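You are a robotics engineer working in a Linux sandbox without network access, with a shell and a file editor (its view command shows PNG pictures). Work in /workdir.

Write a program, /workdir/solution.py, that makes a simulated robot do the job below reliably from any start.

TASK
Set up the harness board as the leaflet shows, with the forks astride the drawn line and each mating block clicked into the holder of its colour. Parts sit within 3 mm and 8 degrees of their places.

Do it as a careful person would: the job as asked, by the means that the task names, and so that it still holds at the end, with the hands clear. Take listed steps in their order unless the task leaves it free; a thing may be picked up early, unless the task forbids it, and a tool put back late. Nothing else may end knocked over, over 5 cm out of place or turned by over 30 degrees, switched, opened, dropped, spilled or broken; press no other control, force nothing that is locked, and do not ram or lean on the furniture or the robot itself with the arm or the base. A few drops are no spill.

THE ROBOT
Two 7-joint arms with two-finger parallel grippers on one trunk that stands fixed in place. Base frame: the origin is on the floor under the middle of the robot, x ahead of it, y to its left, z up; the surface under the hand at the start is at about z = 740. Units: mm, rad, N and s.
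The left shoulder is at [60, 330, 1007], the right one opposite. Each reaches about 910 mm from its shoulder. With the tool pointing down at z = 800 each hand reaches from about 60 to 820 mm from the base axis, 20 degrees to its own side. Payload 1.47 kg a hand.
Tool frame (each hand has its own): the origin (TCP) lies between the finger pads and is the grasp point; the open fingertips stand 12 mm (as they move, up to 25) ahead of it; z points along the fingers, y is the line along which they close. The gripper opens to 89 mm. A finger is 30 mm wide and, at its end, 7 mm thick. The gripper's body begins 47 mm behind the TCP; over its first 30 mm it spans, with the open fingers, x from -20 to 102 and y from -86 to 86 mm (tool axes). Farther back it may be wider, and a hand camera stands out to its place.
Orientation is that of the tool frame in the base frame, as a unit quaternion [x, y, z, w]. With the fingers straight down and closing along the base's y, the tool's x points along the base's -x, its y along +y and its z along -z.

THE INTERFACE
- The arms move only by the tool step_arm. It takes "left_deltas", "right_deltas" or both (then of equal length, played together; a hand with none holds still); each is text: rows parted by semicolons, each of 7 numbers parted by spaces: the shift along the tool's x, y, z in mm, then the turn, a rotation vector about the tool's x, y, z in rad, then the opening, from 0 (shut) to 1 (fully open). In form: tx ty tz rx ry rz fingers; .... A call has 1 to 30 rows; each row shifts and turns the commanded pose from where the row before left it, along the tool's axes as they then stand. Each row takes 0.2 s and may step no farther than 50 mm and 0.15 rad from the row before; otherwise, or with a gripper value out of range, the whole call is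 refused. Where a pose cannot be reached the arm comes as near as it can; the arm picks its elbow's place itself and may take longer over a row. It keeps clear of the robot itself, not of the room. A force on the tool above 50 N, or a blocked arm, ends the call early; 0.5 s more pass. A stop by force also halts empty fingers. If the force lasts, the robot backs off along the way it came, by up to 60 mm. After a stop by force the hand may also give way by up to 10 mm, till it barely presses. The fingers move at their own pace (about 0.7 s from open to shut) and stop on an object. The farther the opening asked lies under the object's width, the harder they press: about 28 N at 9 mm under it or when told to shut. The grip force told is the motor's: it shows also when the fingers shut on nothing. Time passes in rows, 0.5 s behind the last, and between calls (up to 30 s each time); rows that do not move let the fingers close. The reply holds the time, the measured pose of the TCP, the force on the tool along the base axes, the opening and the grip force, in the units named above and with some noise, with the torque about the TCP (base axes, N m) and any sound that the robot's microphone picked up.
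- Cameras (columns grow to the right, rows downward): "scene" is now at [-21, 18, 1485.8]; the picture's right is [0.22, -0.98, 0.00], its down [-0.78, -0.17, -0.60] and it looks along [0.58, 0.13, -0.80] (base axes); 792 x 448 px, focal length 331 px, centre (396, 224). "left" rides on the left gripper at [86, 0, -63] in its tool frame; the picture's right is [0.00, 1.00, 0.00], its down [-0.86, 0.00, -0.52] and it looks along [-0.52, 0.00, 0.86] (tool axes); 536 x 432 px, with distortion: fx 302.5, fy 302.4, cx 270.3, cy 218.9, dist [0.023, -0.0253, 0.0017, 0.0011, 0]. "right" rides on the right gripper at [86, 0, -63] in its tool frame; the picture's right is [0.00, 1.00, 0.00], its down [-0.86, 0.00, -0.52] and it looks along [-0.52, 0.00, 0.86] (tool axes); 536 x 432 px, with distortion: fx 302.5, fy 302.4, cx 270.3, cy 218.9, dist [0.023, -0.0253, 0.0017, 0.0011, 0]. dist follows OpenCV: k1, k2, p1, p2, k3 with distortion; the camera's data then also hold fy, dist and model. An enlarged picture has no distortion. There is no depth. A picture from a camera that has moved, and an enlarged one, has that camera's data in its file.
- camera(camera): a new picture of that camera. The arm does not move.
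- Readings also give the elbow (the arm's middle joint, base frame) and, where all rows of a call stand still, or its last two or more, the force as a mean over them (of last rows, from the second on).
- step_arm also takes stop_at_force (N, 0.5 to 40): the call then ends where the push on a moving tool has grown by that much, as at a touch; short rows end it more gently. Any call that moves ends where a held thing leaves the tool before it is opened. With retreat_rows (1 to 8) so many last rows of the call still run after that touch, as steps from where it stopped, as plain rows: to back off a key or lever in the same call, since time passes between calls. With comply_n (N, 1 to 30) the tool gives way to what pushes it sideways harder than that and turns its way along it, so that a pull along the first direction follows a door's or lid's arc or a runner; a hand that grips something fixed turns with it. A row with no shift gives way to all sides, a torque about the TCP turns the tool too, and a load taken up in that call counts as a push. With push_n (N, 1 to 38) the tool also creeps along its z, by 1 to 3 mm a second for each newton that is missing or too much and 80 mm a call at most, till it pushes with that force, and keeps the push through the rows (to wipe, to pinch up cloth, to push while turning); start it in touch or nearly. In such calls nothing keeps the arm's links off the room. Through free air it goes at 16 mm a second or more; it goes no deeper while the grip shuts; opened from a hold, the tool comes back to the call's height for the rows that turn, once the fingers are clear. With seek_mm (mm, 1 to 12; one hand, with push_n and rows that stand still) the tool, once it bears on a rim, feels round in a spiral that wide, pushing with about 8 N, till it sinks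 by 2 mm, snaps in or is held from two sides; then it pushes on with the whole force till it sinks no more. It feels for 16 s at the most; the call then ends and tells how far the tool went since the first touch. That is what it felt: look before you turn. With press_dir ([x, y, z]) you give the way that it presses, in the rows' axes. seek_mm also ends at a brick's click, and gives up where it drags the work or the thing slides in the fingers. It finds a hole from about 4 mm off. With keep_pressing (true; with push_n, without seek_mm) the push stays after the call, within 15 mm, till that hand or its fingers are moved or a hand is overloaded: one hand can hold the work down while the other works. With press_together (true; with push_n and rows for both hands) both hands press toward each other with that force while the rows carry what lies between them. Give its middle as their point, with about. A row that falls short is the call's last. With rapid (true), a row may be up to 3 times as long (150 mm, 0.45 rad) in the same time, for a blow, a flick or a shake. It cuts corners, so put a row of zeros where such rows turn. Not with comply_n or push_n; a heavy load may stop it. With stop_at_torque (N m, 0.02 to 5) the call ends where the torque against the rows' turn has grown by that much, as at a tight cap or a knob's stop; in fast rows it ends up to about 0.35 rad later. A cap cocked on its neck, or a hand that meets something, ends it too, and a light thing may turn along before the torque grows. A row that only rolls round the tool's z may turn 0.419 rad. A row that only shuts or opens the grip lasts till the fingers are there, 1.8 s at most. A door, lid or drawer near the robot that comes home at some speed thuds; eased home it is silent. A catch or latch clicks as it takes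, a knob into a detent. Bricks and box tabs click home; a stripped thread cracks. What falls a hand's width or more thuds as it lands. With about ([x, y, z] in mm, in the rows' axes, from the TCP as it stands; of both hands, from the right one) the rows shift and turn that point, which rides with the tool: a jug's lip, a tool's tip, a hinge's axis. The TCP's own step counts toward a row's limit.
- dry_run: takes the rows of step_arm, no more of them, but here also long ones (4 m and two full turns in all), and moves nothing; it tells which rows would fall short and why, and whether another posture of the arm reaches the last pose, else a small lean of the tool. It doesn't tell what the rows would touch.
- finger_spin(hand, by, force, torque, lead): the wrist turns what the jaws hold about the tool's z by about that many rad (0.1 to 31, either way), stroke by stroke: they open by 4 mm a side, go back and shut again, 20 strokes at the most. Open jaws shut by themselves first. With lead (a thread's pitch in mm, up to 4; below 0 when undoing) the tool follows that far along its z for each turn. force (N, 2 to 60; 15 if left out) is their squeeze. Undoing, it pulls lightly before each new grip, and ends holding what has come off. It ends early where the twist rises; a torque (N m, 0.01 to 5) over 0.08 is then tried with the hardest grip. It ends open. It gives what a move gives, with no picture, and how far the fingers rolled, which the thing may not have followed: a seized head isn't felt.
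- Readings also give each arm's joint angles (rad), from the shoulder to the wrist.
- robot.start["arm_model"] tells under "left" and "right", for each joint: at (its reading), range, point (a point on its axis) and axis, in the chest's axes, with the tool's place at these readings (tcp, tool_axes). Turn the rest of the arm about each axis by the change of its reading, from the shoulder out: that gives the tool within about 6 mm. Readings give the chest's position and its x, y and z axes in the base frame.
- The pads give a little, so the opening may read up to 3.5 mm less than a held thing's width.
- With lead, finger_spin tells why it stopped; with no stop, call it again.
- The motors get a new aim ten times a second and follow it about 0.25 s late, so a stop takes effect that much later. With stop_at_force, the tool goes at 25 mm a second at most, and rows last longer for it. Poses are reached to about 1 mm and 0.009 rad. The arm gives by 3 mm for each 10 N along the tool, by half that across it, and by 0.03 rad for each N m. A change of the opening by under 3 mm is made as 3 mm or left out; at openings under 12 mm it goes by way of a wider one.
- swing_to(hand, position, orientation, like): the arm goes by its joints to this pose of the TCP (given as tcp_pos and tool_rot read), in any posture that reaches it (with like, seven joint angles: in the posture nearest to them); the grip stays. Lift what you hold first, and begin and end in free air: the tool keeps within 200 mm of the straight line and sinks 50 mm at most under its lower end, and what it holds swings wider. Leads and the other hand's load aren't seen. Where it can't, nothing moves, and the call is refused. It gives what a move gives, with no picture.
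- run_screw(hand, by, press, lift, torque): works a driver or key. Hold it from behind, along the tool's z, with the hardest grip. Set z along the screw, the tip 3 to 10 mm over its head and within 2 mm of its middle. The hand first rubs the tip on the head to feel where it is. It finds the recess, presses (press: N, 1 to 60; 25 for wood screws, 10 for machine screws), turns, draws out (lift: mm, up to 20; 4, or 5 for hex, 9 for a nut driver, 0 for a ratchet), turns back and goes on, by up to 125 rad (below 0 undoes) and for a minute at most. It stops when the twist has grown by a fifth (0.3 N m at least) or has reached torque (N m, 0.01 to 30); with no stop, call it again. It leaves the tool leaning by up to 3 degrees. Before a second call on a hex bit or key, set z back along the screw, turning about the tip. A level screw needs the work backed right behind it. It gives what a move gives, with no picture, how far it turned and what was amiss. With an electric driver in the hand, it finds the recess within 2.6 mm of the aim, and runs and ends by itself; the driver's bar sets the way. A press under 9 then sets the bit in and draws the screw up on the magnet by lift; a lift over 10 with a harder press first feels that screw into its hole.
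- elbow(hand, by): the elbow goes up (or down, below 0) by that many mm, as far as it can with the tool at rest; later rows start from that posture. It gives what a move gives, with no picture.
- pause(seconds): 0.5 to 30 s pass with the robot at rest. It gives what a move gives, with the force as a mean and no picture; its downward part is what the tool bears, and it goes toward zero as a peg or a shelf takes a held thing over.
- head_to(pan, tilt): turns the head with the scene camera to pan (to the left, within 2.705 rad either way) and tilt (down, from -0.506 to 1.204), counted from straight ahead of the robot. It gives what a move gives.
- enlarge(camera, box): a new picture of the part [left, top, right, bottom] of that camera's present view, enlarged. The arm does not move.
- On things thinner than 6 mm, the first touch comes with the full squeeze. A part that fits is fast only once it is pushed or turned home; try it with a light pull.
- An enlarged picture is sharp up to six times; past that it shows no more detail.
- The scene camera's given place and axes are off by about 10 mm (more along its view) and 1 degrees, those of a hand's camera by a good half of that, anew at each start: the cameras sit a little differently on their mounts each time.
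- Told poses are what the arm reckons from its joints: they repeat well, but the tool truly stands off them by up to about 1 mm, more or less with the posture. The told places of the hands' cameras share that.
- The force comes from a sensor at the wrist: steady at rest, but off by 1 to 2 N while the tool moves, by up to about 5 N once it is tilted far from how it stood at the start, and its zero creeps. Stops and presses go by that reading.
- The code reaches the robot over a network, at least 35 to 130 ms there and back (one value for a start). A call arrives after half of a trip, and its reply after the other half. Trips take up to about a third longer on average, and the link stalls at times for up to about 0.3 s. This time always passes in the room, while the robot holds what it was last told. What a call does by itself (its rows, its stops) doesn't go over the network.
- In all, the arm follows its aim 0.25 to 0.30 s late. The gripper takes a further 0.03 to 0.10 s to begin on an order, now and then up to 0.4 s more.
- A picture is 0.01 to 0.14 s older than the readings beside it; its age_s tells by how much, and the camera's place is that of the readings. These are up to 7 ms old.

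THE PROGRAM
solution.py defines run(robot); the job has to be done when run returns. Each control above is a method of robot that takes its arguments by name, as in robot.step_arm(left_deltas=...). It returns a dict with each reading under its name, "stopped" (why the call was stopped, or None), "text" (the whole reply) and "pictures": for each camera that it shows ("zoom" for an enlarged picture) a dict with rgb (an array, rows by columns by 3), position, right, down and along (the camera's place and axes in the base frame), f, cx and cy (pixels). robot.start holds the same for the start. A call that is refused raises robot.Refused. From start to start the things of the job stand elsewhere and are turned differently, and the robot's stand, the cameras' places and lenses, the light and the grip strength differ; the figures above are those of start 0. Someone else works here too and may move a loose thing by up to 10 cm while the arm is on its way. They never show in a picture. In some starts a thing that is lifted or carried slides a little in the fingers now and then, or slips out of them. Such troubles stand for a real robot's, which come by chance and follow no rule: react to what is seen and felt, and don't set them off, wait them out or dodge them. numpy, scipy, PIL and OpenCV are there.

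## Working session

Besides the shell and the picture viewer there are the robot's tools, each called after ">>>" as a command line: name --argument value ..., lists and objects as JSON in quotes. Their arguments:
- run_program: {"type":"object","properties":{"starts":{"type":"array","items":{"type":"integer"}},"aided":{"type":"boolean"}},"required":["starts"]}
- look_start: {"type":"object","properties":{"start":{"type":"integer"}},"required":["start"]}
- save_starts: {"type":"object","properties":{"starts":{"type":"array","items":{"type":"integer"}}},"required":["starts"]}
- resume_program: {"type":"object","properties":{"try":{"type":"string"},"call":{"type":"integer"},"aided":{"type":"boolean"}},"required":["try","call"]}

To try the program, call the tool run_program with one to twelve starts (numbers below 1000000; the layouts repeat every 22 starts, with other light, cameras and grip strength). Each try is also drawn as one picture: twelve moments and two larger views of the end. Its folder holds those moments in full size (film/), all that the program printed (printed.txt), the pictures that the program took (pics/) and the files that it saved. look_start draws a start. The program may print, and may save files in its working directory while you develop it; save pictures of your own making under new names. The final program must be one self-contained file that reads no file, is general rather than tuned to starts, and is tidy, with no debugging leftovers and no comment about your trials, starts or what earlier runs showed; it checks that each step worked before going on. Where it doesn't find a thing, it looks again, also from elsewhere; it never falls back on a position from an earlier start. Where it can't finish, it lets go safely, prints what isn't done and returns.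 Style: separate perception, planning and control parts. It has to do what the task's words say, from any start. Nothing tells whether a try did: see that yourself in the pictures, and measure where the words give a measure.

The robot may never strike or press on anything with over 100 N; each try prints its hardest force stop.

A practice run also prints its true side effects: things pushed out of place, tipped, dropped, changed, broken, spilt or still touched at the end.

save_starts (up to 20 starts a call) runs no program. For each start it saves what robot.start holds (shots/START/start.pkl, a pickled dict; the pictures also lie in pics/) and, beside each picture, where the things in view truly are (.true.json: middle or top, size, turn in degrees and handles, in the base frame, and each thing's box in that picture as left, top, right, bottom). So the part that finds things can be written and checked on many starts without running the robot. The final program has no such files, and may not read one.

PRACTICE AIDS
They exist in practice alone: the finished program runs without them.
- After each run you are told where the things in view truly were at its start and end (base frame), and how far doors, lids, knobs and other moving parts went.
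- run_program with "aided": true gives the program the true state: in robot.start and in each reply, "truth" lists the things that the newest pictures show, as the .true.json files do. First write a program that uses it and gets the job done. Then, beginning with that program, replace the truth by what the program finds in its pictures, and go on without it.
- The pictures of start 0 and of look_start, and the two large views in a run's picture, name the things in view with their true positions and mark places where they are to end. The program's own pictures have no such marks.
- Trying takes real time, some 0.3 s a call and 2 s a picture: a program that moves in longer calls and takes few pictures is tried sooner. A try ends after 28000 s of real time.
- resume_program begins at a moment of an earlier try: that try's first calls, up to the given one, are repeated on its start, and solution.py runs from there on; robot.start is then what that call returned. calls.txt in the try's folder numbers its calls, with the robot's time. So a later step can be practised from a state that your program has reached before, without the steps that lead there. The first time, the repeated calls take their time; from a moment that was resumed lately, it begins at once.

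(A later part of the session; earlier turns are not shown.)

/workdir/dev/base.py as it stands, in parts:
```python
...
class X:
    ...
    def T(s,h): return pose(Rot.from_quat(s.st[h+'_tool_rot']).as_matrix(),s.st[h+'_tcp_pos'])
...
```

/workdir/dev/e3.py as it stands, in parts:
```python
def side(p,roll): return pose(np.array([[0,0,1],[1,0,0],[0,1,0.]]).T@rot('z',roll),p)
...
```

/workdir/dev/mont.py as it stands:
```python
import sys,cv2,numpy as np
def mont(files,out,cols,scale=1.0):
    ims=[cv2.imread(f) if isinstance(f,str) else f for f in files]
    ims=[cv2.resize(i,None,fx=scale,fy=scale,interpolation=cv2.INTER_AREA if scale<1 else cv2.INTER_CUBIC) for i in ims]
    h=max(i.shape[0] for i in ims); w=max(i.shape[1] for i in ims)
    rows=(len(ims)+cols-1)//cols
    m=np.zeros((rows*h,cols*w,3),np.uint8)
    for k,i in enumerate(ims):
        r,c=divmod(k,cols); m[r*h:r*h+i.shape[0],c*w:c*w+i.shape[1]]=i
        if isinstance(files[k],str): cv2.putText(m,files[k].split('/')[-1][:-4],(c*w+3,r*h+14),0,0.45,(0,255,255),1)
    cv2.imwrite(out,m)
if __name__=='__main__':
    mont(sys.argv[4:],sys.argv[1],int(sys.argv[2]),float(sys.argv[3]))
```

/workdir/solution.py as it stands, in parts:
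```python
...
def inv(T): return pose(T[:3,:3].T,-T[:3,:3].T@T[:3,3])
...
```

```bash
mkdir -p /workdir/dev/src && cd /workdir/dev/src && cat > 00_head.py <<'E'
"""Set up the harness board: four posts, five forks, three holders, three mating blocks.

The file has these parts: geometry, models (parts, board, robot), perception,
planning, control and the job itself. Lengths are in mm and poses are 4x4
matrices; angles are in degrees, joint angles in radians.
"""
from dataclasses import dataclass, field
from functools import lru_cache
from itertools import product

import cv2
import numpy as np
from scipy.optimize import least_squares
from scipy.spatial import ConvexHull
from scipy.spatial.transform import Rotation


# ======================================================================
# Geometry
# ======================================================================

def pose(rotation, position=(0, 0, 0)):
    matrix = np.eye(4)
    matrix[:3, :3] = rotation
    matrix[:3, 3] = position
    return matrix


def shift(x=0.0, y=0.0, z=0.0):
    return pose(np.eye(3), (x, y, z))


def turn(axis, degrees):
    return pose(Rotation.from_euler(axis, degrees, degrees=True).as_matrix())


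def twist(vector):
    """Pose from a shift and a rotation vector in degrees."""
    return pose(Rotation.from_rotvec(vector[3:], degrees=True).as_matrix(), vector[:3])


def inverse(matrix):
    return np.linalg.inv(matrix)


def apply(matrix, points):
    """Points (n, 3) moved by a pose, or by each of an array of poses."""
    return points @ np.swapaxes(matrix[..., :3, :3], -1, -2) + matrix[..., None, :3, 3]


def apart(a, b):
    """Distance and angle between two poses."""
    cosine = (np.trace(a[:3, :3].T @ b[:3, :3]) - 1) / 2
    return np.linalg.norm(a[:3, 3] - b[:3, 3]), np.degrees(np.arccos(np.clip(cosine, -1, 1)))


def unit(vectors):
    return vectors / (np.linalg.norm(vectors, axis=-1, keepdims=True) + 1e-12)


def box(x, y, z):
    """Corners of a box; a single number stands for a range about zero."""
    ranges = [r if isinstance(r, tuple) else (-r, r) for r in (x, y, z)]
    return np.array(list(product(*ranges)), float)


def loft(*levels):
    """Corners of a convex solid from (half x, half y, z) rectangles."""
    return np.vstack([box(x, y, (z, z))[::2] for x, y, z in levels])


def lathe(*levels):
    """Corners of a convex round solid from (radius, z) circles."""
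    angles = np.radians(np.arange(0, 360, 15))
    return np.vstack([np.c_[r * np.cos(angles), r * np.sin(angles), np.full(len(angles), z)]
                      for r, z in levels])


def along(start, end, spacing):
    """Evenly spread points on a segment, its ends left out."""
    count = max(1, int(round(np.linalg.norm(end - start) / spacing)))
    return start + (np.arange(count)[:, None] + 0.5) / count * (end - start)


class Shape:
    """A union of convex pieces, with sample points on the edges that a camera can see.

    Openings are dark rectangles (x, y, z, half x, half y) in faces that look up.
    """

    def __init__(self, pieces, openings=(), spacing=1.5):
        self.pieces = pieces
        self.corners = np.vstack(pieces)
        self.middle = (self.corners.min(0) + self.corners.max(0)) / 2
        self.radius = np.linalg.norm(self.corners - self.middle, axis=1).max()
        hulls = [ConvexHull(piece) for piece in pieces]
        planes = [np.unique(hull.equations.round(5), axis=0) for hull in hulls]
        self.planes = np.array([np.resize(p, (max(map(len, planes)), 4)) for p in planes])
        edges = [edge for hull in hulls for edge in self._hull_edges(hull)]
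        edges += [edge for opening in openings for edge in self._rim_edges(*opening)]
        samples = [along(edge[0], edge[1], spacing) for edge in edges]
        owner = np.repeat(np.arange(len(edges)), [len(s) for s in samples])
        start, end, self.face_a, self.face_b, self.outward, self.rim = (
            np.array(column)[owner] for column in zip(*edges))
        self.points = np.vstack(samples)
        self.tangents = unit(end - start)
        self.lengths = np.linalg.norm(end - start, axis=1) / np.bincount(owner)[owner]
        self.sharp = (self.face_a * self.face_b).sum(1) < np.cos(np.radians(50))

    @staticmethod
    def _hull_edges(hull):
        for face, neighbours in enumerate(hull.neighbors):
            for corner, other in enumerate(neighbours):
                a, b = hull.equations[[face, other], :3]
                if other > face and a @ b < 0.9999:
                    start, end = hull.points[np.delete(hull.simplices[face], corner)]
                    yield start, end, a, b, unit(a + b), False

    @staticmethod
    def _rim_edges(x, y, z, half_x, half_y):
        up = np.array([0.0, 0.0, 1.0])
        for outward in np.array([[1.0, 0, 0], [-1, 0, 0], [0, 1, 0], [0, -1, 0]]):
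            centre = (x, y, z) + outward * (half_x, half_y, 0)
            half = np.cross(up, outward) * (half_x - 0.8, half_y - 0.8, 0)
            yield centre - half, centre + half, up, up, outward, True

    def first_hit(self, eye, targets):
        """Where the rays from eye meet the shape (1 is at the target, inf is a miss)."""
        height = self.planes[..., :3] @ eye + self.planes[..., 3]
        slope = np.einsum('pkc,nc->npk', self.planes[..., :3], targets - eye, optimize=True)
        slope[np.abs(slope) < 1e-9] = 1e-9
        crossing = -height / slope
        enter = np.where(slope < 0, crossing, -np.inf).max(2)
        leave = np.where(slope > 0, crossing, np.inf).min(2)
        return np.where(enter < leave, enter, np.inf).min(1)
E
cat > 10_models.py <<'E'


# ======================================================================
# Models: the parts, the board, the leaflet's plan and the robot
# ======================================================================

TABLE_Z = 740.0
BOARD_Z = 760.0
PITCH = 40.0

UNSEEN, OTHER, TABLE, WOOD, RED, GREEN, BLUE, YELLOW, DARK, PALE, HAND = range(11)
COLOURS = {'red': RED, 'green': GREEN, 'blue': BLUE}


def peg(x=0.0):
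    return loft((2.5, 2.5, 0), (3.8, 3.8, 2), (3.8, 3.8, 14)) + (x, 0, 0)


@dataclass(frozen=True, eq=False)
class Grip:
    """Two opposite faces that the pads may close on, in the part's frame."""
    azimuth: float      # of the closing line, from the part's x
    width: float        # between the faces
    span: float         # of the whole part along the closing line
    half: float         # half the faces' breadth
    heights: tuple      # the faces' range of z


@dataclass(frozen=True, eq=False)
class Kind:
    """A kind of part. Its frame has the origin at the tip of its peg or plug and z up."""
    name: str
    shape: Shape
    grips: tuple
    rests: tuple        # rotations in which it can rest, the upright one first
    symmetry: int       # it fits again after this turn about z
    depth: float        # how far it sinks when it goes home
    round: bool = False


UPRIGHT, HEAD_DOWN = np.eye(4), turn('x', 180)

POST = Kind(
    'post',
    Shape([peg(), lathe((9.2, 14), (9.2, 18)), lathe((7, 18), (7, 55)),
           lathe((7.5, 55), (9, 57), (9, 60.5), (6, 61.7))]),
    tuple(Grip(azimuth, 20, 20, 6, (48, 61)) for azimuth in range(0, 180, 15)),
    (UPRIGHT, turn('x', 90), HEAD_DOWN), symmetry=90, depth=14, round=True)

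FORK = Kind(
    'fork',
    Shape([peg(), box(8, 8, (14, 18)), box(6, 6, (18, 34)), box(13, 6, (34, 40)),
           box((-13, -9), 6, (40, 62)), box((9, 13), 6, (40, 62))]),
    (Grip(0, 26, 26, 6, (34, 62)), Grip(90, 12, 16, 13, (34, 62))),
    (UPRIGHT, turn('x', 92.6), turn('y', 76), HEAD_DOWN), symmetry=180, depth=14)

HOLDER = Kind(
    'holder',
    Shape([peg(-20), peg(20), box(28, 13, (14, 30))], [(0, 0, 30, 12.4, 7.4)]),
    (Grip(0, 56, 56, 13, (14, 30)), Grip(90, 26, 26, 16, (14, 30))),
    (UPRIGHT, turn('x', 90), turn('x', 53), turn('y', 90), HEAD_DOWN), symmetry=180, depth=14)

BLOCK = Kind(
    'block',
    Shape([loft((10.7, 5.7, 0), (12, 7, 2), (12, 7, 11)), box(14, 9, (11, 30))],
          [(-6.5, 0, 30, 5, 5.5), (6.5, 0, 30, 5, 5.5)]),
    (Grip(0, 28, 28, 9, (11, 30)), Grip(90, 18, 18, 14, (11, 30))),
    (UPRIGHT, turn('x', 90), turn('y', 90), HEAD_DOWN), symmetry=180, depth=11)


def hole(column, row):
    """Place in the board's frame, whose origin is in the middle of the top face.

    Columns count from the left and rows from the back, with the red stripe in front.
    """
    return shift((column - 3) * PITCH, (2 - row) * PITCH)


BOARD_HALF = (146.0, 102.0)
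STRIPE_WIDTH = 8.0
BOARD = Shape([box(*BOARD_HALF, (-20, 0))],
              [(*hole(c, r)[:3, 3], 4.0, 4.0) for c in range(7) for r in range(5)], spacing=2.2)


@dataclass(frozen=True, eq=False)
class Seat:
    """Where the leaflet wants a part: its pose in the board's frame."""
    kind: Kind
    colour: int
    pose: np.ndarray
    name: str


def leaflet_steps():
    """The leaflet's steps in their order, each a list of seats."""
    def seat(kind, colour, column, row, yaw, top=0, name=''):
        where = hole(column, row) @ shift(z=top - kind.depth) @ turn('z', yaw)
        return Seat(kind, colour, where, f'{name} {kind.name} at column {column}, row {row}'.strip())

    posts = [(0, 0, 0), (2, 0, 0), (2, 2, 0), (4, 2, 0)]
    forks = [(2, 1, 0), (4, 3, 0), (1, 2, 90), (3, 2, 90), (5, 1, 90)]
    holders = {'red': (0, 2.5, 90), 'blue': (6, 0.5, 90), 'green': (4.5, 4, 0)}
    return [[seat(POST, YELLOW, *place) for place in posts],
            [seat(FORK, DARK, *place) for place in forks],
            [seat(HOLDER, COLOURS[name], *place, 0, name) for name, place in holders.items()],
            [seat(BLOCK, COLOURS[name], *place, 16, name) for name, place in holders.items()]]


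SIDES = ('left', 'right')
SIGN = {'left': 1, 'right': -1}
FULL_OPENING = 89.0
POINTING_DOWN = turn('y', 180)


def tool_pose(position, heading=0.0, tilt=0.0):
    """Tool pointing down with its camera looking toward heading; tilt lifts the camera."""
    return shift(*position) @ turn('z', heading) @ POINTING_DOWN @ turn('y', tilt)


def fingertip(width):
    """How far the fingertips stand ahead of the tool point at this opening."""
    return np.sqrt(55 ** 2 - (width / 2 - 9) ** 2) - 29.7


def finger_pieces(width):
    """Boxes around the fingers and their links, in the tool frame."""
    tip, inner = fingertip(width), width / 2
    knuckle = min(inner + 53, 86)
    one = [box(16, (inner, inner + 7), (tip - 38, tip)),
           box(8, (inner, inner + 12), (tip - 38, tip - 10)),
           box(12, (inner, inner + 19), (tip - 50, tip - 38)),
           np.vstack([box(16, (inner, inner + 33), (tip - 50, tip - 50))[::2],
                      box(18, (inner, knuckle), (tip - 72, tip - 72))[::2]])]
    return one + [piece * (1, -1, 1) for piece in one]


def housing_pieces(width):
    """Boxes around the gripper's body, its camera and the wrist, in the tool frame."""
    return [box(20, min(width / 2 + 53, 86), (-85, fingertip(width) - 72)),
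            np.vstack([box((-23, 33), 50, (-47, -47))[::2], box((-36, 38), 55, (-85, -85))[::2]]),
            box((-38, 40), 55, (-150, -85)),
            box(44, 44, (-290, -150)),
            box((-57, -30), 16, (-120, -80)),
            box((30, 116), 16, (-98, -57))]


def surface_points(piece, spacing):
    """Points on the faces of a box given as eight corners in the order of box()."""
    corners = piece.reshape(2, 2, 2, 3)
    steps = []
    for axis in range(3):
        length = np.linalg.norm(np.diff(corners, axis=axis), axis=-1).max()
        steps.append(np.linspace(0, 1, int(np.ceil(length / spacing)) + 1))
    grid = np.array(list(product(*steps)))
    grid = grid[((grid == 0) | (grid == 1)).any(1)]
    u, v, w = (np.c_[1 - column, column] for column in grid.T)
    return np.einsum('ni,nj,nk,ijkc->nc', u, v, w, corners)


@lru_cache(maxsize=None)
def gripper_points(width):
    return np.vstack([surface_points(piece, 8) for piece in finger_pieces(width)]
                     + [surface_points(piece, 18) for piece in housing_pieces(width)])
E
cat > 20_vision.py <<'E'


# ======================================================================
# Perception: pictures, colour classes and model fitting
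# ======================================================================

@dataclass(eq=False)
class Camera:
    """What is learnt about one camera: its mounting error and the table's colour in it."""
    name: str
    correction: np.ndarray = field(default_factory=lambda: np.eye(4))
    table_colour: np.ndarray = None


class View:
    """One picture, free of distortion, with its pixels sorted into colour classes."""

    def __init__(self, camera, picture, tool=None, width=None):
        self.camera, self.tool, self.width = camera, tool, width
        f, cx, cy = picture['f'], picture['cx'], picture['cy']
        self.f = f
        self.matrix = np.array([[f, 0, cx - 0.5], [0, f, cy - 0.5], [0, 0, 1]])
        axes = np.array([picture['right'], picture['down'], picture['along']]).T
        self.told = pose(Rotation.from_matrix(axes).as_matrix(), picture['position'])
        rgb = np.ascontiguousarray(picture['rgb'])
        seen = np.full(rgb.shape[:2], 255, np.uint8)
        if 'dist' in picture:
            rgb, seen = (cv2.undistort(image, self.matrix, np.array(picture['dist'], float))
                         for image in (rgb, seen))
        self.image = cv2.GaussianBlur(rgb.astype(np.float32), (0, 0), 0.8)
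        self.labels = self._classify()
        self.labels[seen < 255] = UNSEEN
        self.mark_fingers()

    @property
    def pose(self):
        return self.told @ self.camera.correction

    @property
    def eye(self):
        return self.pose[:3, 3]

    def _classify(self):
        log = np.log(self.image + 4)
        if self.camera.table_colour is None:
            red, blue = log[..., 0] - log[..., 1], log[..., 2] - log[..., 1]
            greenish = (red > -0.6) & (red < -0.12) & (blue > -0.5) & (blue < 0) & (log[..., 1] > 4)
            self.camera.table_colour = np.median(log[greenish], axis=0)
        log = log - self.camera.table_colour
        light = log[..., 1]
        red, blue = log[..., 0] - light, log[..., 2] - light
        classes = {
            RED: (red > 0.85) & (blue > -0.4 * red + 0.1),
            GREEN: (red < -0.28) & (blue < 0.05),
            BLUE: (blue > 0.45) & (red < 0.1),
            YELLOW: (blue < -0.62) & (red > 0.1) & (red < 0.6),
            TABLE: (red > -0.28) & (red < 0.09) & (np.abs(blue) < 0.16) & (light > -1.0),
            DARK: (light < -0.55) & (red < 0.45) & (blue > -0.12),
            WOOD: (red > 0.27) & (blue < 0.02),
            PALE: light > -0.1}
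        return np.select(list(classes.values()), list(classes), OTHER).astype(np.uint8)

    def mark_fingers(self):
        """Set the dark pixels where the hand's own fingers stand apart from the scene's."""
        if self.tool is None:
            return
        self.labels[self.labels == HAND] = DARK
        grown = [p + 1.2 * np.sign(p - p.mean(0)) for p in finger_pieces(self.width)]
        fingers = self.silhouette(grown, self.tool)
        self.labels[fingers & np.isin(self.labels, (DARK, OTHER))] = HAND

    def project(self, points, where=np.eye(4)):
        """Pixels and depths of points given in the frame of pose where."""
        local = apply(inverse(self.pose) @ where, points)
        depth = np.maximum(local[:, 2], 1.0)
        return local[:, :2] / depth[:, None] * self.f + self.matrix[:2, 2], depth

    def contains(self, pixels, margin=0):
        height, width = self.labels.shape
        return ((pixels >= margin) & (pixels <= (width - 1 - margin, height - 1 - margin))).all(-1)

    def labels_at(self, pixels):
        inside = self.contains(pixels)
        column, row = np.moveaxis(np.rint(pixels * inside[..., None]).astype(int), -1, 0)
        return np.where(inside, self.labels[row, column], UNSEEN)

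    def silhouette(self, pieces, where):
        return fill_hulls(self.labels.shape, [self.project(piece, where)[0] for piece in pieces]) > 0

    def on_plane(self, image, grid, z):
        """An image of this view laid onto a level plane, as the cells of a grid."""
        plane = np.array([[0, grid.cell, grid.origin[0]], [grid.cell, 0, grid.origin[1]],
                          [0, 0, z], [0, 0, 1]])
        homography = self.matrix @ (inverse(self.pose) @ plane)[:3]
        blend = cv2.INTER_NEAREST if image.dtype == np.uint8 else cv2.INTER_LINEAR
        flat = cv2.warpPerspective(image, homography, grid.size[::-1],
                                   flags=blend | cv2.WARP_INVERSE_MAP)
        rows, columns = np.ogrid[:grid.size[0], :grid.size[1]]
        flat[homography[2, 0] * columns + homography[2, 1] * rows + homography[2, 2] <= 0] = 0
        return flat


class Grid:
    """Square cells over a level area; rows run along x and columns along y."""

    def __init__(self, low, high, cell):
        self.origin, self.cell = np.array(low, float), cell
        self.size = tuple(int(n) + 1 for n in (np.array(high) - low) / cell)

    def pixels(self, points):
        return (points[..., :2] - self.origin)[..., ::-1] / self.cell

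    def place(self, row, column):
        return self.origin + self.cell * np.stack([row, column], -1)

    def index(self, points):
        cells = np.rint((points[..., :2] - self.origin) / self.cell).astype(np.int32)
        return np.clip(cells[..., 0], 0, self.size[0] - 1), np.clip(cells[..., 1], 0, self.size[1] - 1)


def fill_hulls(size, point_sets):
    mask = np.zeros(size, np.uint8)
    for pixels in point_sets:
        corners = np.rint(np.clip(pixels, -4000, 4000) * 16).astype(np.int32)
        cv2.fillConvexPoly(mask, cv2.convexHull(corners), 1, shift=4)
    return mask


@dataclass
class Edges:
    """Model edge points and where a view shows them, measured across each edge."""
    view: View
    points: np.ndarray
    normals: np.ndarray
    found: np.ndarray       # pixel position along the normal
    scale: np.ndarray       # pixels per mm
    lengths: np.ndarray
    outline: np.ndarray     # which of them lie against the background
    expected: float         # length of outline that the view should show

    def misses(self, where):
        """How far, in mm, the shown edges lie from the model's at this pose."""
        pixels, _ = self.view.project(self.points, where)
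        return (self.found - (pixels * self.normals).sum(1)) / self.scale


def find_edges(shape, colour, view, where, reach, blind=None):
    """Search the picture for the visible edges of a shape, up to reach mm to either side."""
    eye = apply(inverse(where), view.eye[None])[0]
    sight = eye - shape.points
    front_a, front_b = (shape.face_a * sight).sum(1) > 0, (shape.face_b * sight).sum(1) > 0
    chosen = (front_a != front_b) | (front_a & front_b & (shape.sharp | shape.rim))
    pixels, depth = view.project(shape.points, where)
    chosen &= view.contains(pixels, 3) & (np.abs((shape.tangents * unit(sight)).sum(1)) < 0.97)
    if shape is BOARD:
        chosen &= shape.rim
    index = np.flatnonzero(chosen)
    points, sight = shape.points[index], sight[index]
    across = unit(np.cross(shape.tangents[index], sight))
    across *= np.sign((across * shape.outward[index]).sum(1, keepdims=True))
    hit = shape.first_hit(eye, points + 0.3 * across)
    keep = (hit > 1 - 1.0 / depth[index]) | shape.rim[index]
    if blind is not None:
        column, row = np.rint(pixels[index]).astype(int).T
        keep &= ~blind[row, column]
    keep &= ~np.isin(view.labels_at(pixels[index]), (UNSEEN, HAND))
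    index, points, across = index[keep], points[keep], across[keep]
    rim = shape.rim[index]
    outline = np.isinf(hit[keep]) & ~rim
    pixels, scale = pixels[index], view.f / depth[index]
    tangents = unit(view.project(points + 0.1 * shape.tangents[index], where)[0] - pixels)
    normals = np.c_[-tangents[:, 1], tangents[:, 0]]
    outside = view.project(points + 0.1 * across, where)[0] - pixels
    normals *= np.sign((normals * outside).sum(1, keepdims=True))
    offsets, good = strongest_steps(view, colour, pixels, normals, np.maximum(reach * scale, 2.5),
                                    outline, rim)
    counted = rim if shape is BOARD else outline
    lengths = shape.lengths[index]
    return Edges(view, points[good], normals[good], ((pixels * normals).sum(1) + offsets)[good],
                 scale[good], lengths[good], counted[good], lengths[counted].sum())


def strongest_steps(view, colour, pixels, normals, reach, outline, rim):
    """Offset of the likeliest step in the picture along each normal, and whether there is one."""
    if not len(pixels):
        return np.zeros(0), np.zeros(0, bool)
    half = 12
    step = reach / half
    offsets = np.arange(-half - 1, half + 2) * step[:, None]
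    line = pixels[:, None] + offsets[..., None] * normals[:, None]
    gap = np.maximum(step, 1.0)[:, None, None] * normals[:, None]
    inner, outer = (cv2.remap(view.image, spot.astype(np.float32), None, cv2.INTER_LINEAR,
                              borderMode=cv2.BORDER_REPLICATE) for spot in (line - gap, line + gap))
    change = np.linalg.norm(outer - inner, axis=2)
    contrast = change / (np.linalg.norm(outer + inner, axis=2) / 2 + 25)
    margin = (np.maximum(step, 1.0) + 1.5)[:, None, None] * normals[:, None]
    within, beyond = view.labels_at(line - margin), view.labels_at(line + margin)
    plausible = np.where(
        outline[:, None], (within == colour) & (beyond != colour) & (beyond != UNSEEN),
        np.where(rim[:, None], (beyond == colour) & (outer.sum(2) > inner.sum(2)),
                 (within == colour) & (beyond == colour)))
    peak = (change[:, 1:-1] >= change[:, :-2]) & (change[:, 1:-1] >= change[:, 2:])
    score = (contrast * plausible)[:, 1:-1] * peak
    score *= (score > 0.06) * np.exp(-0.7 * np.linspace(-1, 1, 2 * half + 1) ** 2)
    rows, best = np.arange(len(pixels)), score.argmax(1) + 1
    before, top, after = (change[rows, best + k] for k in (-1, 0, 1))
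    fine = 0.5 * (before - after) / np.minimum(before - 2 * top + after, -1e-6)
    return offsets[rows, best] + np.clip(fine, -0.5, 0.5) * step, score.max(1) > 0


@dataclass
class Fit:
    pose: np.ndarray
    support: float      # share of the expected outline that the pictures bear out
    seen: float         # length of that outline
    edges: list


def fit_shape(shape, colour, views, start, doubt, frame=None, reach=3.0, noise=0.15, blind=None):
    """Move a shape until its edges lie on those in the views.

    Doubt holds the standard deviations of the start, as three shifts and three
    turns in the given frame (by default level, at the shape's middle).
    """
    if frame is None:
        frame = shift(*apply(start, shape.middle[None])[0])
    doubt = np.array(doubt, float)
    into, local = frame, inverse(frame) @ start
    motion = np.zeros(6)
    final = max(0.6, 2.5 * noise)
    for span in np.r_[np.geomspace(max(reach, final), final, 5), final]:
        where = into @ twist(motion) @ local
        edges = [find_edges(shape, colour, view, where, span, blind) for view in views]
        sigma = np.concatenate([np.hypot(noise, 0.4 / e.scale) for e in edges])
        weight = np.concatenate([e.lengths * np.where(e.outline, 1, 0.4) for e in edges]) / 5 / sigma ** 2
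        misses = stacked_misses(edges, where)
        slopes = np.array([(misses - stacked_misses(edges, into @ twist(motion + d) @ local)) / 0.01
                           for d in 0.01 * np.eye(6)]).T
        step = np.zeros(6)
        for tolerance in (1.0, 0.5, 0.3, 0.2):
            left = (misses - slopes @ step) / np.maximum(span * tolerance, sigma)
            weighted = slopes.T * (weight / (1 + left ** 2) ** 2)
            step = np.linalg.solve(weighted @ slopes + np.diag(doubt ** -2),
                                   weighted @ misses - motion / doubt ** 2)
        motion += step
    where = into @ twist(motion) @ local
    borne = sum(e.lengths[e.outline & (np.abs(e.misses(where)) < np.maximum(final, 1.5 / e.scale))].sum()
                for e in edges)
    seen = sum(e.expected for e in edges)
    return Fit(where, borne / max(seen, 1e-6), seen, edges)


def stacked_misses(edges, where):
    return np.concatenate([e.misses(where) for e in edges])
E
cat > ../build.sh <<'E'
#!/bin/bash
# usage: build.sh [extra files appended]; writes dev/lib.py always, solution.py with extras
cd /workdir
cat dev/src/*.py > dev/lib.py
if [ "$1" = "final" ]; then cp dev/lib.py solution.py; elif [ -n "$1" ]; then cat dev/lib.py "$@" > solution.py; fi
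E
chmod +x ../build.sh; cd /workdir; sed -i 's/np.vstack(\[box(16, (inner, inner + 33), (tip - 50, tip - 50))\[::2\],/XX/' /dev/null; dev/build.sh; python3 -c "
import sys; sys.path.insert(0,'dev')
from lib import *
for k in (POST,FORK,HOLDER,BLOCK): print(k.name,len(k.shape.points),k.shape.planes.shape)
print(len(BOARD.points),len(gripper_points(30)))"
```

```text
post 1196 (4, 74, 4)
fork 624 (6, 10, 4)
holder 492 (3, 10, 4)
block 400 (2, 10, 4)
1360 1366sed: couldn't edit /dev/null: not a regular file
```

```bash
cd /workdir/dev/src && cat > 22_board.py <<'E'


# ======================================================================
# Perception: the board, and the cameras' calibration on it
# ======================================================================

BENCH = ((150, -760), (1060, 760))


def board_template(yaw, cell):
    """The board from above: wood against table around it, and the stripe."""
    grid = Grid((-200, -200), (200, 200), cell)
    x, y = BOARD_HALF

    def area(half_x, span_y):
        corners = apply(turn('z', yaw), box(half_x, span_y, 0))
        return fill_hulls(grid.size, [grid.pixels(corners)]).astype(np.float32)

    stripe = area(x, (-y, STRIPE_WIDTH - y))
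    return 2 * area(x, y) - area(x + 14, y + 14) - stripe, 4 * stripe


def match_board(view, near=None):
    """Rough pose of the board from its outline and stripe, and how well it matches (up to 1)."""
    cell = 3.0
    if near is None:
        grid, yaws = Grid(*BENCH, cell), np.arange(0, 360, 3)
    else:
        grid = Grid(near[:2, 3] - 245, near[:2, 3] + 245, cell)
        yaws = np.degrees(np.arctan2(near[1, 0], near[0, 0])) + np.arange(-5, 6)
    labels = view.on_plane(view.labels, grid, BOARD_Z)
    wood = (labels == WOOD).astype(np.float32) - (labels == TABLE)
    red = (labels == RED).astype(np.float32)
    best = (-np.inf, None)
    for yaw in yaws:
        body, stripe = board_template(yaw, cell)
        score = (cv2.matchTemplate(wood, body, cv2.TM_CCORR) + cv2.matchTemplate(red, stripe, cv2.TM_CCORR))
        row, column = np.unravel_index(score.argmax(), score.shape)
        share = score.max() / (np.abs(body).sum() + stripe.sum())
        if share > best[0]:
            best = (share, shift(*(grid.place(row, column) + 200), BOARD_Z) @ turn('z', yaw))
    return best[1], best[0]


def sight_board(view, near=None):
    """The board as one view shows it, with the camera's errors taken into its pose; or None."""
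    rough, share = match_board(view, near)
    if share < 0.3:
        return None
    fit = fit_shape(BOARD, WOOD, [view], rough, (10, 10, 12, 2, 2, 3), reach=9, noise=0.3)
    fit = fit_shape(BOARD, WOOD, [view], fit.pose, (10, 10, 12, 2, 2, 3), reach=2, noise=0.3)
    return fit if fit.support > 0.45 and fit.seen > 250 else None


def calibrate(camera, sightings, board, board_doubt):
    """Find the camera's mounting error and the board's pose that explain all sightings."""
    doubt = np.r_[8, 8, 8, 1.2, 1.2, 1.2, board_doubt]
    shown = [(fit.edges[0], np.abs(fit.edges[0].misses(fit.pose)) < 0.8) for fit in sightings]

    def residuals(values):
        camera.correction = twist(values[:6])
        where = board @ twist(values[6:])
        return np.concatenate([edges.misses(where)[good] * 4 / np.sqrt(good.sum()) / 0.3
                               for edges, good in shown] + [values / doubt])

    values = least_squares(residuals, np.zeros(12), x_scale=doubt).x
    camera.correction = twist(values[:6])
    return board @ twist(values[6:])
E
cd /workdir; dev/build.sh; cat > dev/dbg.py <<'E'
import sys,pickle,json,time,glob
sys.path.insert(0,'/workdir/dev')
from lib import *
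from mont import mont
np.set_printoptions(precision=2,suppress=True,linewidth=170)
PAL=np.array([[0,0,0],[128,0,128],[60,110,70],[60,120,190],[0,0,255],[0,255,0],[255,60,0],[0,255,255],[60,60,60],[230,230,230],[255,255,0]],np.uint8)
def bgr(v,gam=0.8): return (255*(np.clip(v.image[...,::-1],0,255)/255.)**gam).astype('uint8').copy()
def lab(v): return PAL[v.labels]
def draw(v,shape,T,fit=None,im=None,col=(255,255,255),k=1):
    if im is None: im=cv2.resize(bgr(v),None,fx=k,fy=k,interpolation=cv2.INTER_CUBIC)
    eye=apply(inverse(T),v.eye[None])[0];s=eye-shape.points
    fa,fb=(shape.face_a*s).sum(1)>0,(shape.face_b*s).sum(1)>0
    c=(fa!=fb)|(fa&fb&(shape.sharp|shape.rim));P=shape.points[c]
    px,d=v.project(P,T);ok=(shape.first_hit(eye,P+0.2*shape.outward[c])>1-1/d)|shape.rim[c]
    for u in px[ok]:
        u=np.rint((u+.5)*k-.5).astype(int)
        if 0<=u[0]<im.shape[1] and 0<=u[1]<im.shape[0]: cv2.circle(im,tuple(int(a) for a in u),1,col,-1)
    if fit is not None:
        for e in fit.edges:
            if e.view is v:
                px,_=v.project(e.points,T);m=e.misses(T)*e.scale
                for u,n,mm,o in zip(px,e.normals,m,e.outline):
                    w=np.rint((u+n*mm+.5)*k-.5).astype(int);cv2.circle(im,tuple(int(a) for a in w),1,(255,0,255) if o else (255,200,0),-1)
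    return im
def vec(T): return np.r_[T[:3,3],Rotation.from_matrix(T[:3,:3]).as_rotvec(degrees=True)]
def yaw_of(T): return np.degrees(np.arctan2(T[1,0],T[0,0]))
E
cat > dev/t1.py <<'E'
from dbg import *
ims=[]
for i in range(22):
    s=pickle.load(open(f'shots/{i}/start.pkl','rb'));tr=json.load(open(f'shots/{i}/pics/000_scene.true.json'))['things'];b=[t for t in tr if 'board' in t['name']][0]
    t=time.time();v=View(Camera('scene'),s['pictures']['scene']);T,sh=match_board(v)
    print(i,T[:2,3]-b['centre'][:2],(yaw_of(T)-b['yaw']+180)%360-180,round(sh,2),round(time.time()-t,2))
    if i%4==0: ims+=[lab(v)]
mont(ims,'dev/a.png',2)
E
python3 dev/t1.py
```

```text
0 [-18. -28.] -1.0 0.85 0.27
1 [-1.  3.] -1.0 0.83 0.26
2 [-14.  -2.] 2.0 0.77 0.25
3 [-3.  1.] 0.0 0.82 0.24
4 [24.  1.] 1.0 0.82 0.26
5 [17.  1.] -2.0000000000000284 0.78 0.24
6 [-16.   1.] 0.0 0.76 0.23
7 [-27. -10.] -1.0 0.86 0.23
8 [0. 1.] 0.0 0.81 0.25
9 [0. 3.] -1.0 0.79 0.24
10 [  1. -30.] 0.0 0.8 0.24
11 [  3. -16.] 0.0 0.89 0.25
12 [-23. -12.] 0.0 0.7 0.23
13 [ 7. 18.] -2.842170943040401e-14 0.85 0.24
14 [22. -1.] 0.0 0.81 0.25
15 [-16.  -2.] 1.0 0.79 0.24
16 [ 11. -13.] 0.9999999999999716 0.79 0.24
17 [-13.  -8.] 0.0 0.71 0.25
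18 [ -3. -15.] -1.0000000000000284 0.71 0.24
19 [-13. -14.] -1.0000000000000284 0.73 0.25
20 [-2.  8.] 0.9999999999999716 0.78 0.26
21 [-21. -14.] 0.0 0.83 0.25
```

View /workdir/dev/a.png

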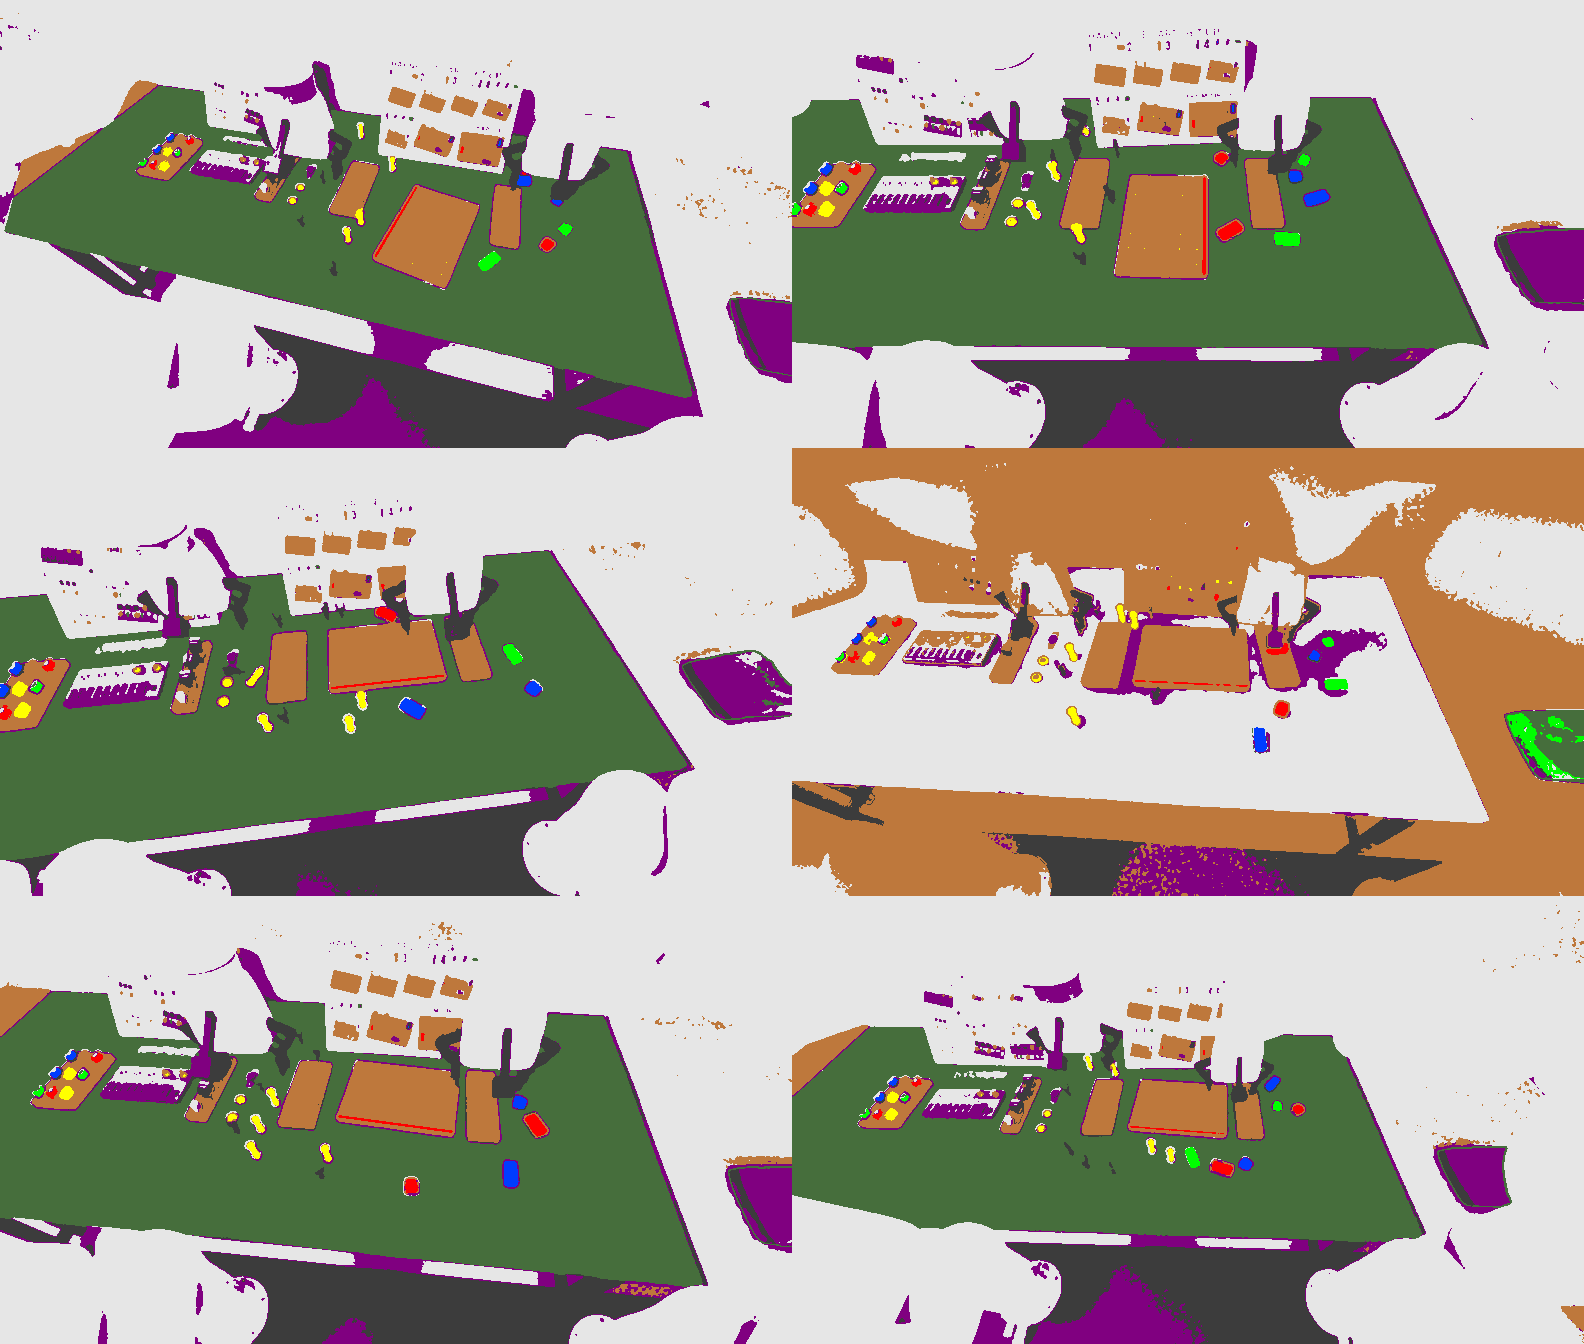

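```bash
cd /workdir && python3 - <<'E'
import re
p='dev/src/20_vision.py';s=open(p).read()
a=s.index("            red, blue = log[..., 0] - log[..., 1]");b=s.index("        log = log - self.camera.table_colour")
s=s[:a]+"            self.camera.table_colour = commonest_green(log.reshape(-1, 3))\n"+s[b:]
s=s.replace('''class View:
''','''def commonest_green(log_colours):
    """The most frequent greenish colour, which is that of the table."""
    tints = log_colours[:, ::2] - log_colours[:, 1:2]
    greenish = (tints.mean(1) < -0.1) & (log_colours[:, 1] > 4)
    counts, reds, blues = np.histogram2d(*tints[greenish].T, bins=50, range=[(-1.2, 0.3)] * 2)
    red, blue = np.unravel_index(cv2.blur(counts, (3, 3)).argmax(), counts.shape)
    alike = greenish & (np.abs(tints - (reds[red], blues[blue])) < 0.08).all(1)
    return np.median(log_colours[alike], axis=0)


class View:
''',1)
open(p,'w').write(s)
E
dev/build.sh; cat > dev/t2.py <<'E'
from dbg import *
for i in range(22):
    s=pickle.load(open(f'shots/{i}/start.pkl','rb'));o=[]
    for c in s['pictures']:
        v=View(Camera(c),s['pictures'][c]);t=v.camera.table_colour;o+=[t[0]-t[1],t[2]-t[1],t[1],(v.labels==TABLE).mean()]
    print(i,np.array(o))
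log=pickle.load(open('runs/005_start0/log.pkl','rb'))
for cam in SIDES:
  for mode in ('told','tool'):
    C=Camera(cam);S=[];ims=[];B0=shift(530,60,760)@turn('z',168);V=[]
    for l in log:
        if l['cam']!=cam: continue
        v=View(C,l['pic'],l[cam],l['w'+cam[0]])
        if mode=='tool': v.told=l[cam]@pose(np.array([[0,1,0],[-.8558,0,-.5172],[-.5172,0,.8558]]).T,(86,0,-63.5))
        t=time.time();f=sight_board(v,B0)
        if mode=='told' and 'dist' in l['pic']: c=commonest_green(np.log(v.image+4).reshape(-1,3));print('   col',c-c[1],c[1],vec(inverse(l[cam])@v.told)[:3])
        if f is None: print('none');continue
        S.append(f);V.append(v)
    for sub,name in ((S,'all'),(S[::2],'wide'),(S[1::2],'zoom')):
      for zd in (0.7,10):
        B=calibrate(C,sub,B0,(30,30,zd,.1,.1,5))
        print(cam,mode,name,zd,vec(C.correction),'tool',C.correction[:3,3]@np.array([[0,1,0],[-.8558,0,-.5172],[-.5172,0,.8558]]),B[:3,3],round(yaw_of(B),2),np.array([np.sqrt(np.mean(np.clip(f.edges[0].misses(B),-2,2)**2)) for f in sub]))
    print([(round(f.support,2),round(float(np.median(abs(f.edges[0].misses(B)))),2)) for f in S])
    ims=[draw(v,BOARD,B,f) for v,f in zip(V,S)]
mont(ims,'dev/a.png',4,0.9)
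E
python3 dev/t2.py
```

```text
0 [-0.21 -0.17  4.81  0.25 -0.21 -0.18  4.95  0.54 -0.2  -0.16  5.03  0.59]
1 [-0.21 -0.15  4.62  0.2  -0.21 -0.15  4.91  0.6  -0.23 -0.13  4.8   0.54]
2 [-0.19 -0.19  4.58  0.24 -0.18 -0.2   4.93  0.49 -0.19 -0.2   4.96  0.54]
3 [-0.2  -0.15  4.77  0.23 -0.15 -0.18  4.99  0.55 -0.17 -0.17  4.98  0.5 ]
4 [-0.15 -0.21  4.75  0.31 -0.18 -0.21  4.96  0.51 -0.15 -0.2   4.81  0.45]
5 [-0.29 -0.09  4.73  0.32 -0.27 -0.11  4.9   0.57 -0.28 -0.1   4.96  0.52]
6 [-0.23 -0.17  4.76  0.2  -0.25 -0.16  4.88  0.65 -0.2  -0.18  4.93  0.62]
7 [-0.17 -0.18  4.65  0.2  -0.15 -0.2   4.58  0.52 -0.13 -0.21  4.83  0.44]
8 [-0.16 -0.22  4.7   0.31 -0.22 -0.19  4.97  0.59 -0.17 -0.2   4.93  0.51]
9 [-0.23 -0.16  4.83  0.22 -0.23 -0.16  4.92  0.61 -0.19 -0.17  4.98  0.58]
10 [-0.18 -0.16  4.82  0.29 -0.17 -0.19  4.94  0.64 -0.19 -0.16  5.15  0.61]
11 [-0.19 -0.16  4.76  0.25 -0.19 -0.26  4.93  0.52 -0.16 -0.19  4.9   0.54]
12 [-0.11 -0.24  4.73  0.3  -0.17 -0.22  4.86  0.61 -0.13 -0.25  4.84  0.57]
13 [-0.18 -0.21  5.03  0.32 -0.2  -0.19  5.03  0.51 -0.2  -0.2   4.97  0.46]
14 [-0.2  -0.18  4.79  0.27 -0.23 -0.13  4.88  0.59 -0.21 -0.17  4.92  0.51]
15 [-0.24 -0.17  4.76  0.28 -0.24 -0.18  4.9   0.59 -0.17 -0.23  4.87  0.55]
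16 [-0.16 -0.19  4.73  0.32 -0.2  -0.18  4.97  0.62 -0.2  -0.16  5.01  0.59]
17 [-0.24 -0.12  4.62  0.2  -0.18 -0.17  4.91  0.58 -0.22 -0.12  5.13  0.66]
18 [-0.17 -0.17  4.8   0.24 -0.19 -0.16  4.87  0.64 -0.17 -0.19  4.85  0.64]
19 [-0.17 -0.18  4.74  0.25 -0.17 -0.19  4.96  0.59 -0.19 -0.15  5.02  0.57]
20 [-0.15 -0.18  4.81  0.24 -0.18 -0.22  5.02  0.55 -0.12 -0.19  4.93  0.53]
21 [-0.22 -0.17  4.77  0.31 -0.18 -0.19  4.88  0.54 -0.22 -0.17  4.95  0.58]
   col [-0.21  0.   -0.17] 4.922149 [ 85.73  -0.57 -63.33]
   col [-0.21  0.   -0.17] 4.8897076 [ 85.13  -0.69 -63.56]
   col [-0.21  0.   -0.16] 5.001779 [ 86.37  -0.78 -63.96]
   col [-0.21  0.   -0.18] 4.9408193 [ 85.34   0.71 -63.8 ]
   col [-0.21  0.   -0.18] 4.805677 [ 85.28   0.63 -63.61]
   col [-0.2   0.   -0.15] 5.01717 [ 85.18  -0.08 -63.5 ]
left told all 0.7 [ 0.29 -4.69 -5.65  0.43 -0.5  -0.37] tool [ 6.94  0.29 -2.41] [524.31  69.52 761.7 ] 169.17 [0.59 0.43 0.28 0.24 0.36 0.3  0.22 0.2  0.23 0.25 0.39 0.35]
left told all 10 [-0.42  0.58 -0.71  0.73 -0.12  0.01] tool [-0.13 -0.42 -0.91] [531.49  65.95 758.58] 168.89 [1.97 1.86 1.55 1.5  2.   2.   1.87 1.88 1.85 1.86 0.59 0.57]
left told wide 0.7 [-3.83 -2.77 -4.29  1.09 -0.5  -0.14] tool [ 4.6  -3.83 -2.24] [527.16  64.81 759.98] 169.05 [1.45 1.45 1.47 1.69 1.76 1.4 ]
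left told wide 10 [-0.62 -0.32  1.04  0.02  0.28  0.23] tool [-0.27 -0.62  1.06] [531.08  69.53 761.64] 168.1 [1.45 1.96 2.   1.67 1.68 1.15]
left told zoom 0.7 [-0.   -5.5  -4.87  0.33 -0.42 -0.28] tool [ 7.23 -0.   -1.32] [524.43  69.41 761.05] 169.11 [0.48 0.47 0.33 0.19 0.25 0.26]
left told zoom 10 [-0.4   0.59 -0.73  0.46  0.06  0.11] tool [-0.13 -0.4  -0.92] [531.27  65.7  758.55] 168.66 [1.49 1.89 2.   1.73 1.72 0.85]
[(np.float64(0.96), 4.23), (np.float64(0.94), 4.3), (np.float64(0.93), 4.87), (np.float64(0.93), 6.2), (np.float64(0.94), 9.55), (np.float64(0.95), 9.31), (np.float64(0.97), 2.9), (np.float64(0.93), 2.98), (np.float64(0.96), 2.7), (np.float64(0.93), 3.03), (np.float64(0.95), 0.62), (np.float64(0.97), 0.55)]
left tool all 0.7 [ 0.36 -5.71 -4.01  0.53 -0.48 -0.32] tool [ 6.96  0.36 -0.48] [523.48  70.37 759.34] 169.02 [0.43 0.27 0.31 0.31 0.32 0.24 0.21 0.2  0.19 0.14 0.39 0.31]
left tool all 10 [-0.88  0.23 -0.3   0.02 -0.07 -0.06] tool [-0.05 -0.88 -0.37] [520.67  64.44 759.41] 167.17 [2.   2.   2.   2.   1.78 1.72 1.81 1.74 1.8  1.73 1.85 1.79]
left tool wide 0.7 [ 0.11 -5.3  -4.48  0.58 -0.56 -0.14] tool [ 6.85  0.11 -1.1 ] [523.25  70.4  759.9 ] 168.81 [0.64 0.23 0.64 0.25 0.23 0.55]
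left tool wide 10 [-0.38  0.45 -0.45  0.88 -0.6  -0.27] tool [-0.15 -0.38 -0.61] [530.83  65.69 759.04] 168.98 [2.   1.6  2.   2.   2.   1.37]
left tool zoom 0.7 [ 0.17 -3.72 -3.79  0.72 -0.58  0.14] tool [ 5.14  0.17 -1.32] [555.3   62.67 760.06] 168.58 [1.51 1.75 1.89 1.4  1.41 1.41]
left tool zoom 10 [-0.42  0.44 -0.43  0.76 -0.44 -0.17] tool [-0.16 -0.42 -0.59] [531.02  66.12 759.07] 168.99 [1.99 1.55 2.   2.   2.   1.17]
[(np.float64(0.95), 2.66), (np.float64(0.94), 2.44), (np.float64(0.93), 2.69), (np.float64(0.93), 2.7), (np.float64(0.94), 7.95), (np.float64(0.95), 7.8), (np.float64(0.97), 3.41), (np.float64(0.93), 3.39), (np.float64(0.96), 3.27), (np.float64(0.94), 3.35), (np.float64(0.95), 0.41), (np.float64(0.97), 0.39)]
   col [-0.21  0.   -0.17] 4.990738 [ 86.43   0.27 -62.73]
   col [-0.21  0.   -0.17] 4.842625 [ 85.98   0.4  -63.4 ]
   col [-0.21  0.   -0.17] 4.9201508 [ 86.13  -0.43 -63.44]
   col [-0.2   0.   -0.18] 4.8902864 [ 86.32  -0.07 -63.28]
   col [-0.19  0.   -0.16] 5.052163 [ 86.25   0.07 -63.49]
   col [-0.21  0.   -0.16] 4.935628 [ 86.02   0.72 -63.63]
right told all 0.7 [ 6.89  7.32 -5.98 -0.62 -1.02  0.08] tool [-3.17  6.89 -8.91] [524.08  70.06 762.92] 168.87 [0.32 0.32 0.47 0.5  1.09 0.59 0.41 0.31 0.33 0.39 0.57 0.52]
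right told all 10 [ 5.9   1.75 -6.28 -0.6  -0.3  -0.45] tool [ 1.75  5.9  -6.27] [523.25  70.64 758.57] 169.78 [1.47 1.47 1.36 1.37 1.51 1.49 1.46 1.5  1.48 1.47 1.36 1.41]
right told wide 0.7 [ 9.    7.3  -6.32 -0.73 -1.17 -0.  ] tool [-2.98  9.   -9.18] [524.01  69.98 762.07] 168.8 [1.19 1.33 0.43 1.01 1.34 1.5 ]
right told wide 10 [ 12.55  12.79 -14.09  -0.59  -2.2    0.45] tool [ -3.66  12.55 -18.67] [523.99  70.21 772.19] 168.04 [0.67 1.48 0.73 1.02 1.37 1.19]
right told zoom 0.7 [11.55  7.23 -5.17 -0.42 -2.13 -0.02] tool [-3.51 11.55 -8.16] [523.76  69.78 760.23] 168.34 [0.76 0.96 0.75 0.77 0.76 1.4 ]
right told zoom 10 [12.06  7.56 -9.72 -1.24 -2.19  0.03] tool [ -1.45  12.06 -12.23] [523.54  69.91 766.37] 168.43 [1.1  0.85 0.78 0.84 0.77 1.51]
[(np.float64(0.94), 0.81), (np.float64(0.94), 0.87), (np.float64(0.93), 0.61), (np.float64(0.93), 0.56), (np.float64(0.94), 0.74), (np.float64(0.94), 0.48), (np.float64(0.94), 0.62), (np.float64(0.91), 0.72), (np.float64(0.94), 0.68), (np.float64(0.95), 0.64), (np.float64(0.93), 1.83), (np.float64(0.88), 1.53)]
right tool all 0.7 [ 6.46  6.   -4.42 -0.56 -0.84  0.06] tool [-2.85  6.46 -6.89] [524.05  70.2  760.98] 168.89 [0.29 0.32 0.34 0.26 0.8  0.36 0.39 0.36 0.27 0.35 0.35 0.38]
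right tool all 10 [  8.71  11.36 -10.29  -0.02  -1.14   0.39] tool [ -4.4    8.71 -14.69] [523.39  70.56 766.17] 168.84 [0.92 1.01 1.52 1.45 0.94 0.72 1.16 1.01 1.47 1.23 1.11 1.29]
right tool wide 0.7 [11.12  5.88 -3.11 -0.37 -1.95  0.07] tool [-3.42 11.12 -5.7 ] [524.05  69.92 759.97] 168.31 [0.67 0.42 0.91 0.66 0.48 0.83]
right tool wide 10 [ 11.13   9.69 -11.27  -0.62  -1.8    0.37] tool [ -2.47  11.13 -14.65] [523.7   70.36 768.21] 168.29 [0.69 1.45 0.8  1.12 1.36 0.9 ]
right tool zoom 0.7 [ 9.9   1.53 -4.21 -1.64 -1.74  0.03] tool [ 0.87  9.9  -4.39] [523.76  69.86 760.  ] 168.44 [1.07 1.43 0.75 0.49 0.86 1.07]
right tool zoom 10 [ 8.98  4.5  -5.81 -0.91 -1.42  0.17] tool [-0.85  8.98 -7.3 ] [523.33  70.13 761.96] 168.64 [0.53 0.33 0.69 0.79 0.83 0.49]
[(np.float64(0.94), 0.32), (np.float64(0.94), 0.35), (np.float64(0.93), 0.37), (np.float64(0.94), 0.2), (np.float64(0.94), 1.25), (np.float64(0.95), 0.53), (np.float64(0.94), 0.68), (np.float64(0.91), 0.6), (np.float64(0.94), 0.82), (np.float64(0.95), 0.5), (np.float64(0.93), 0.39), (np.float64(0.88), 0.3)]
```

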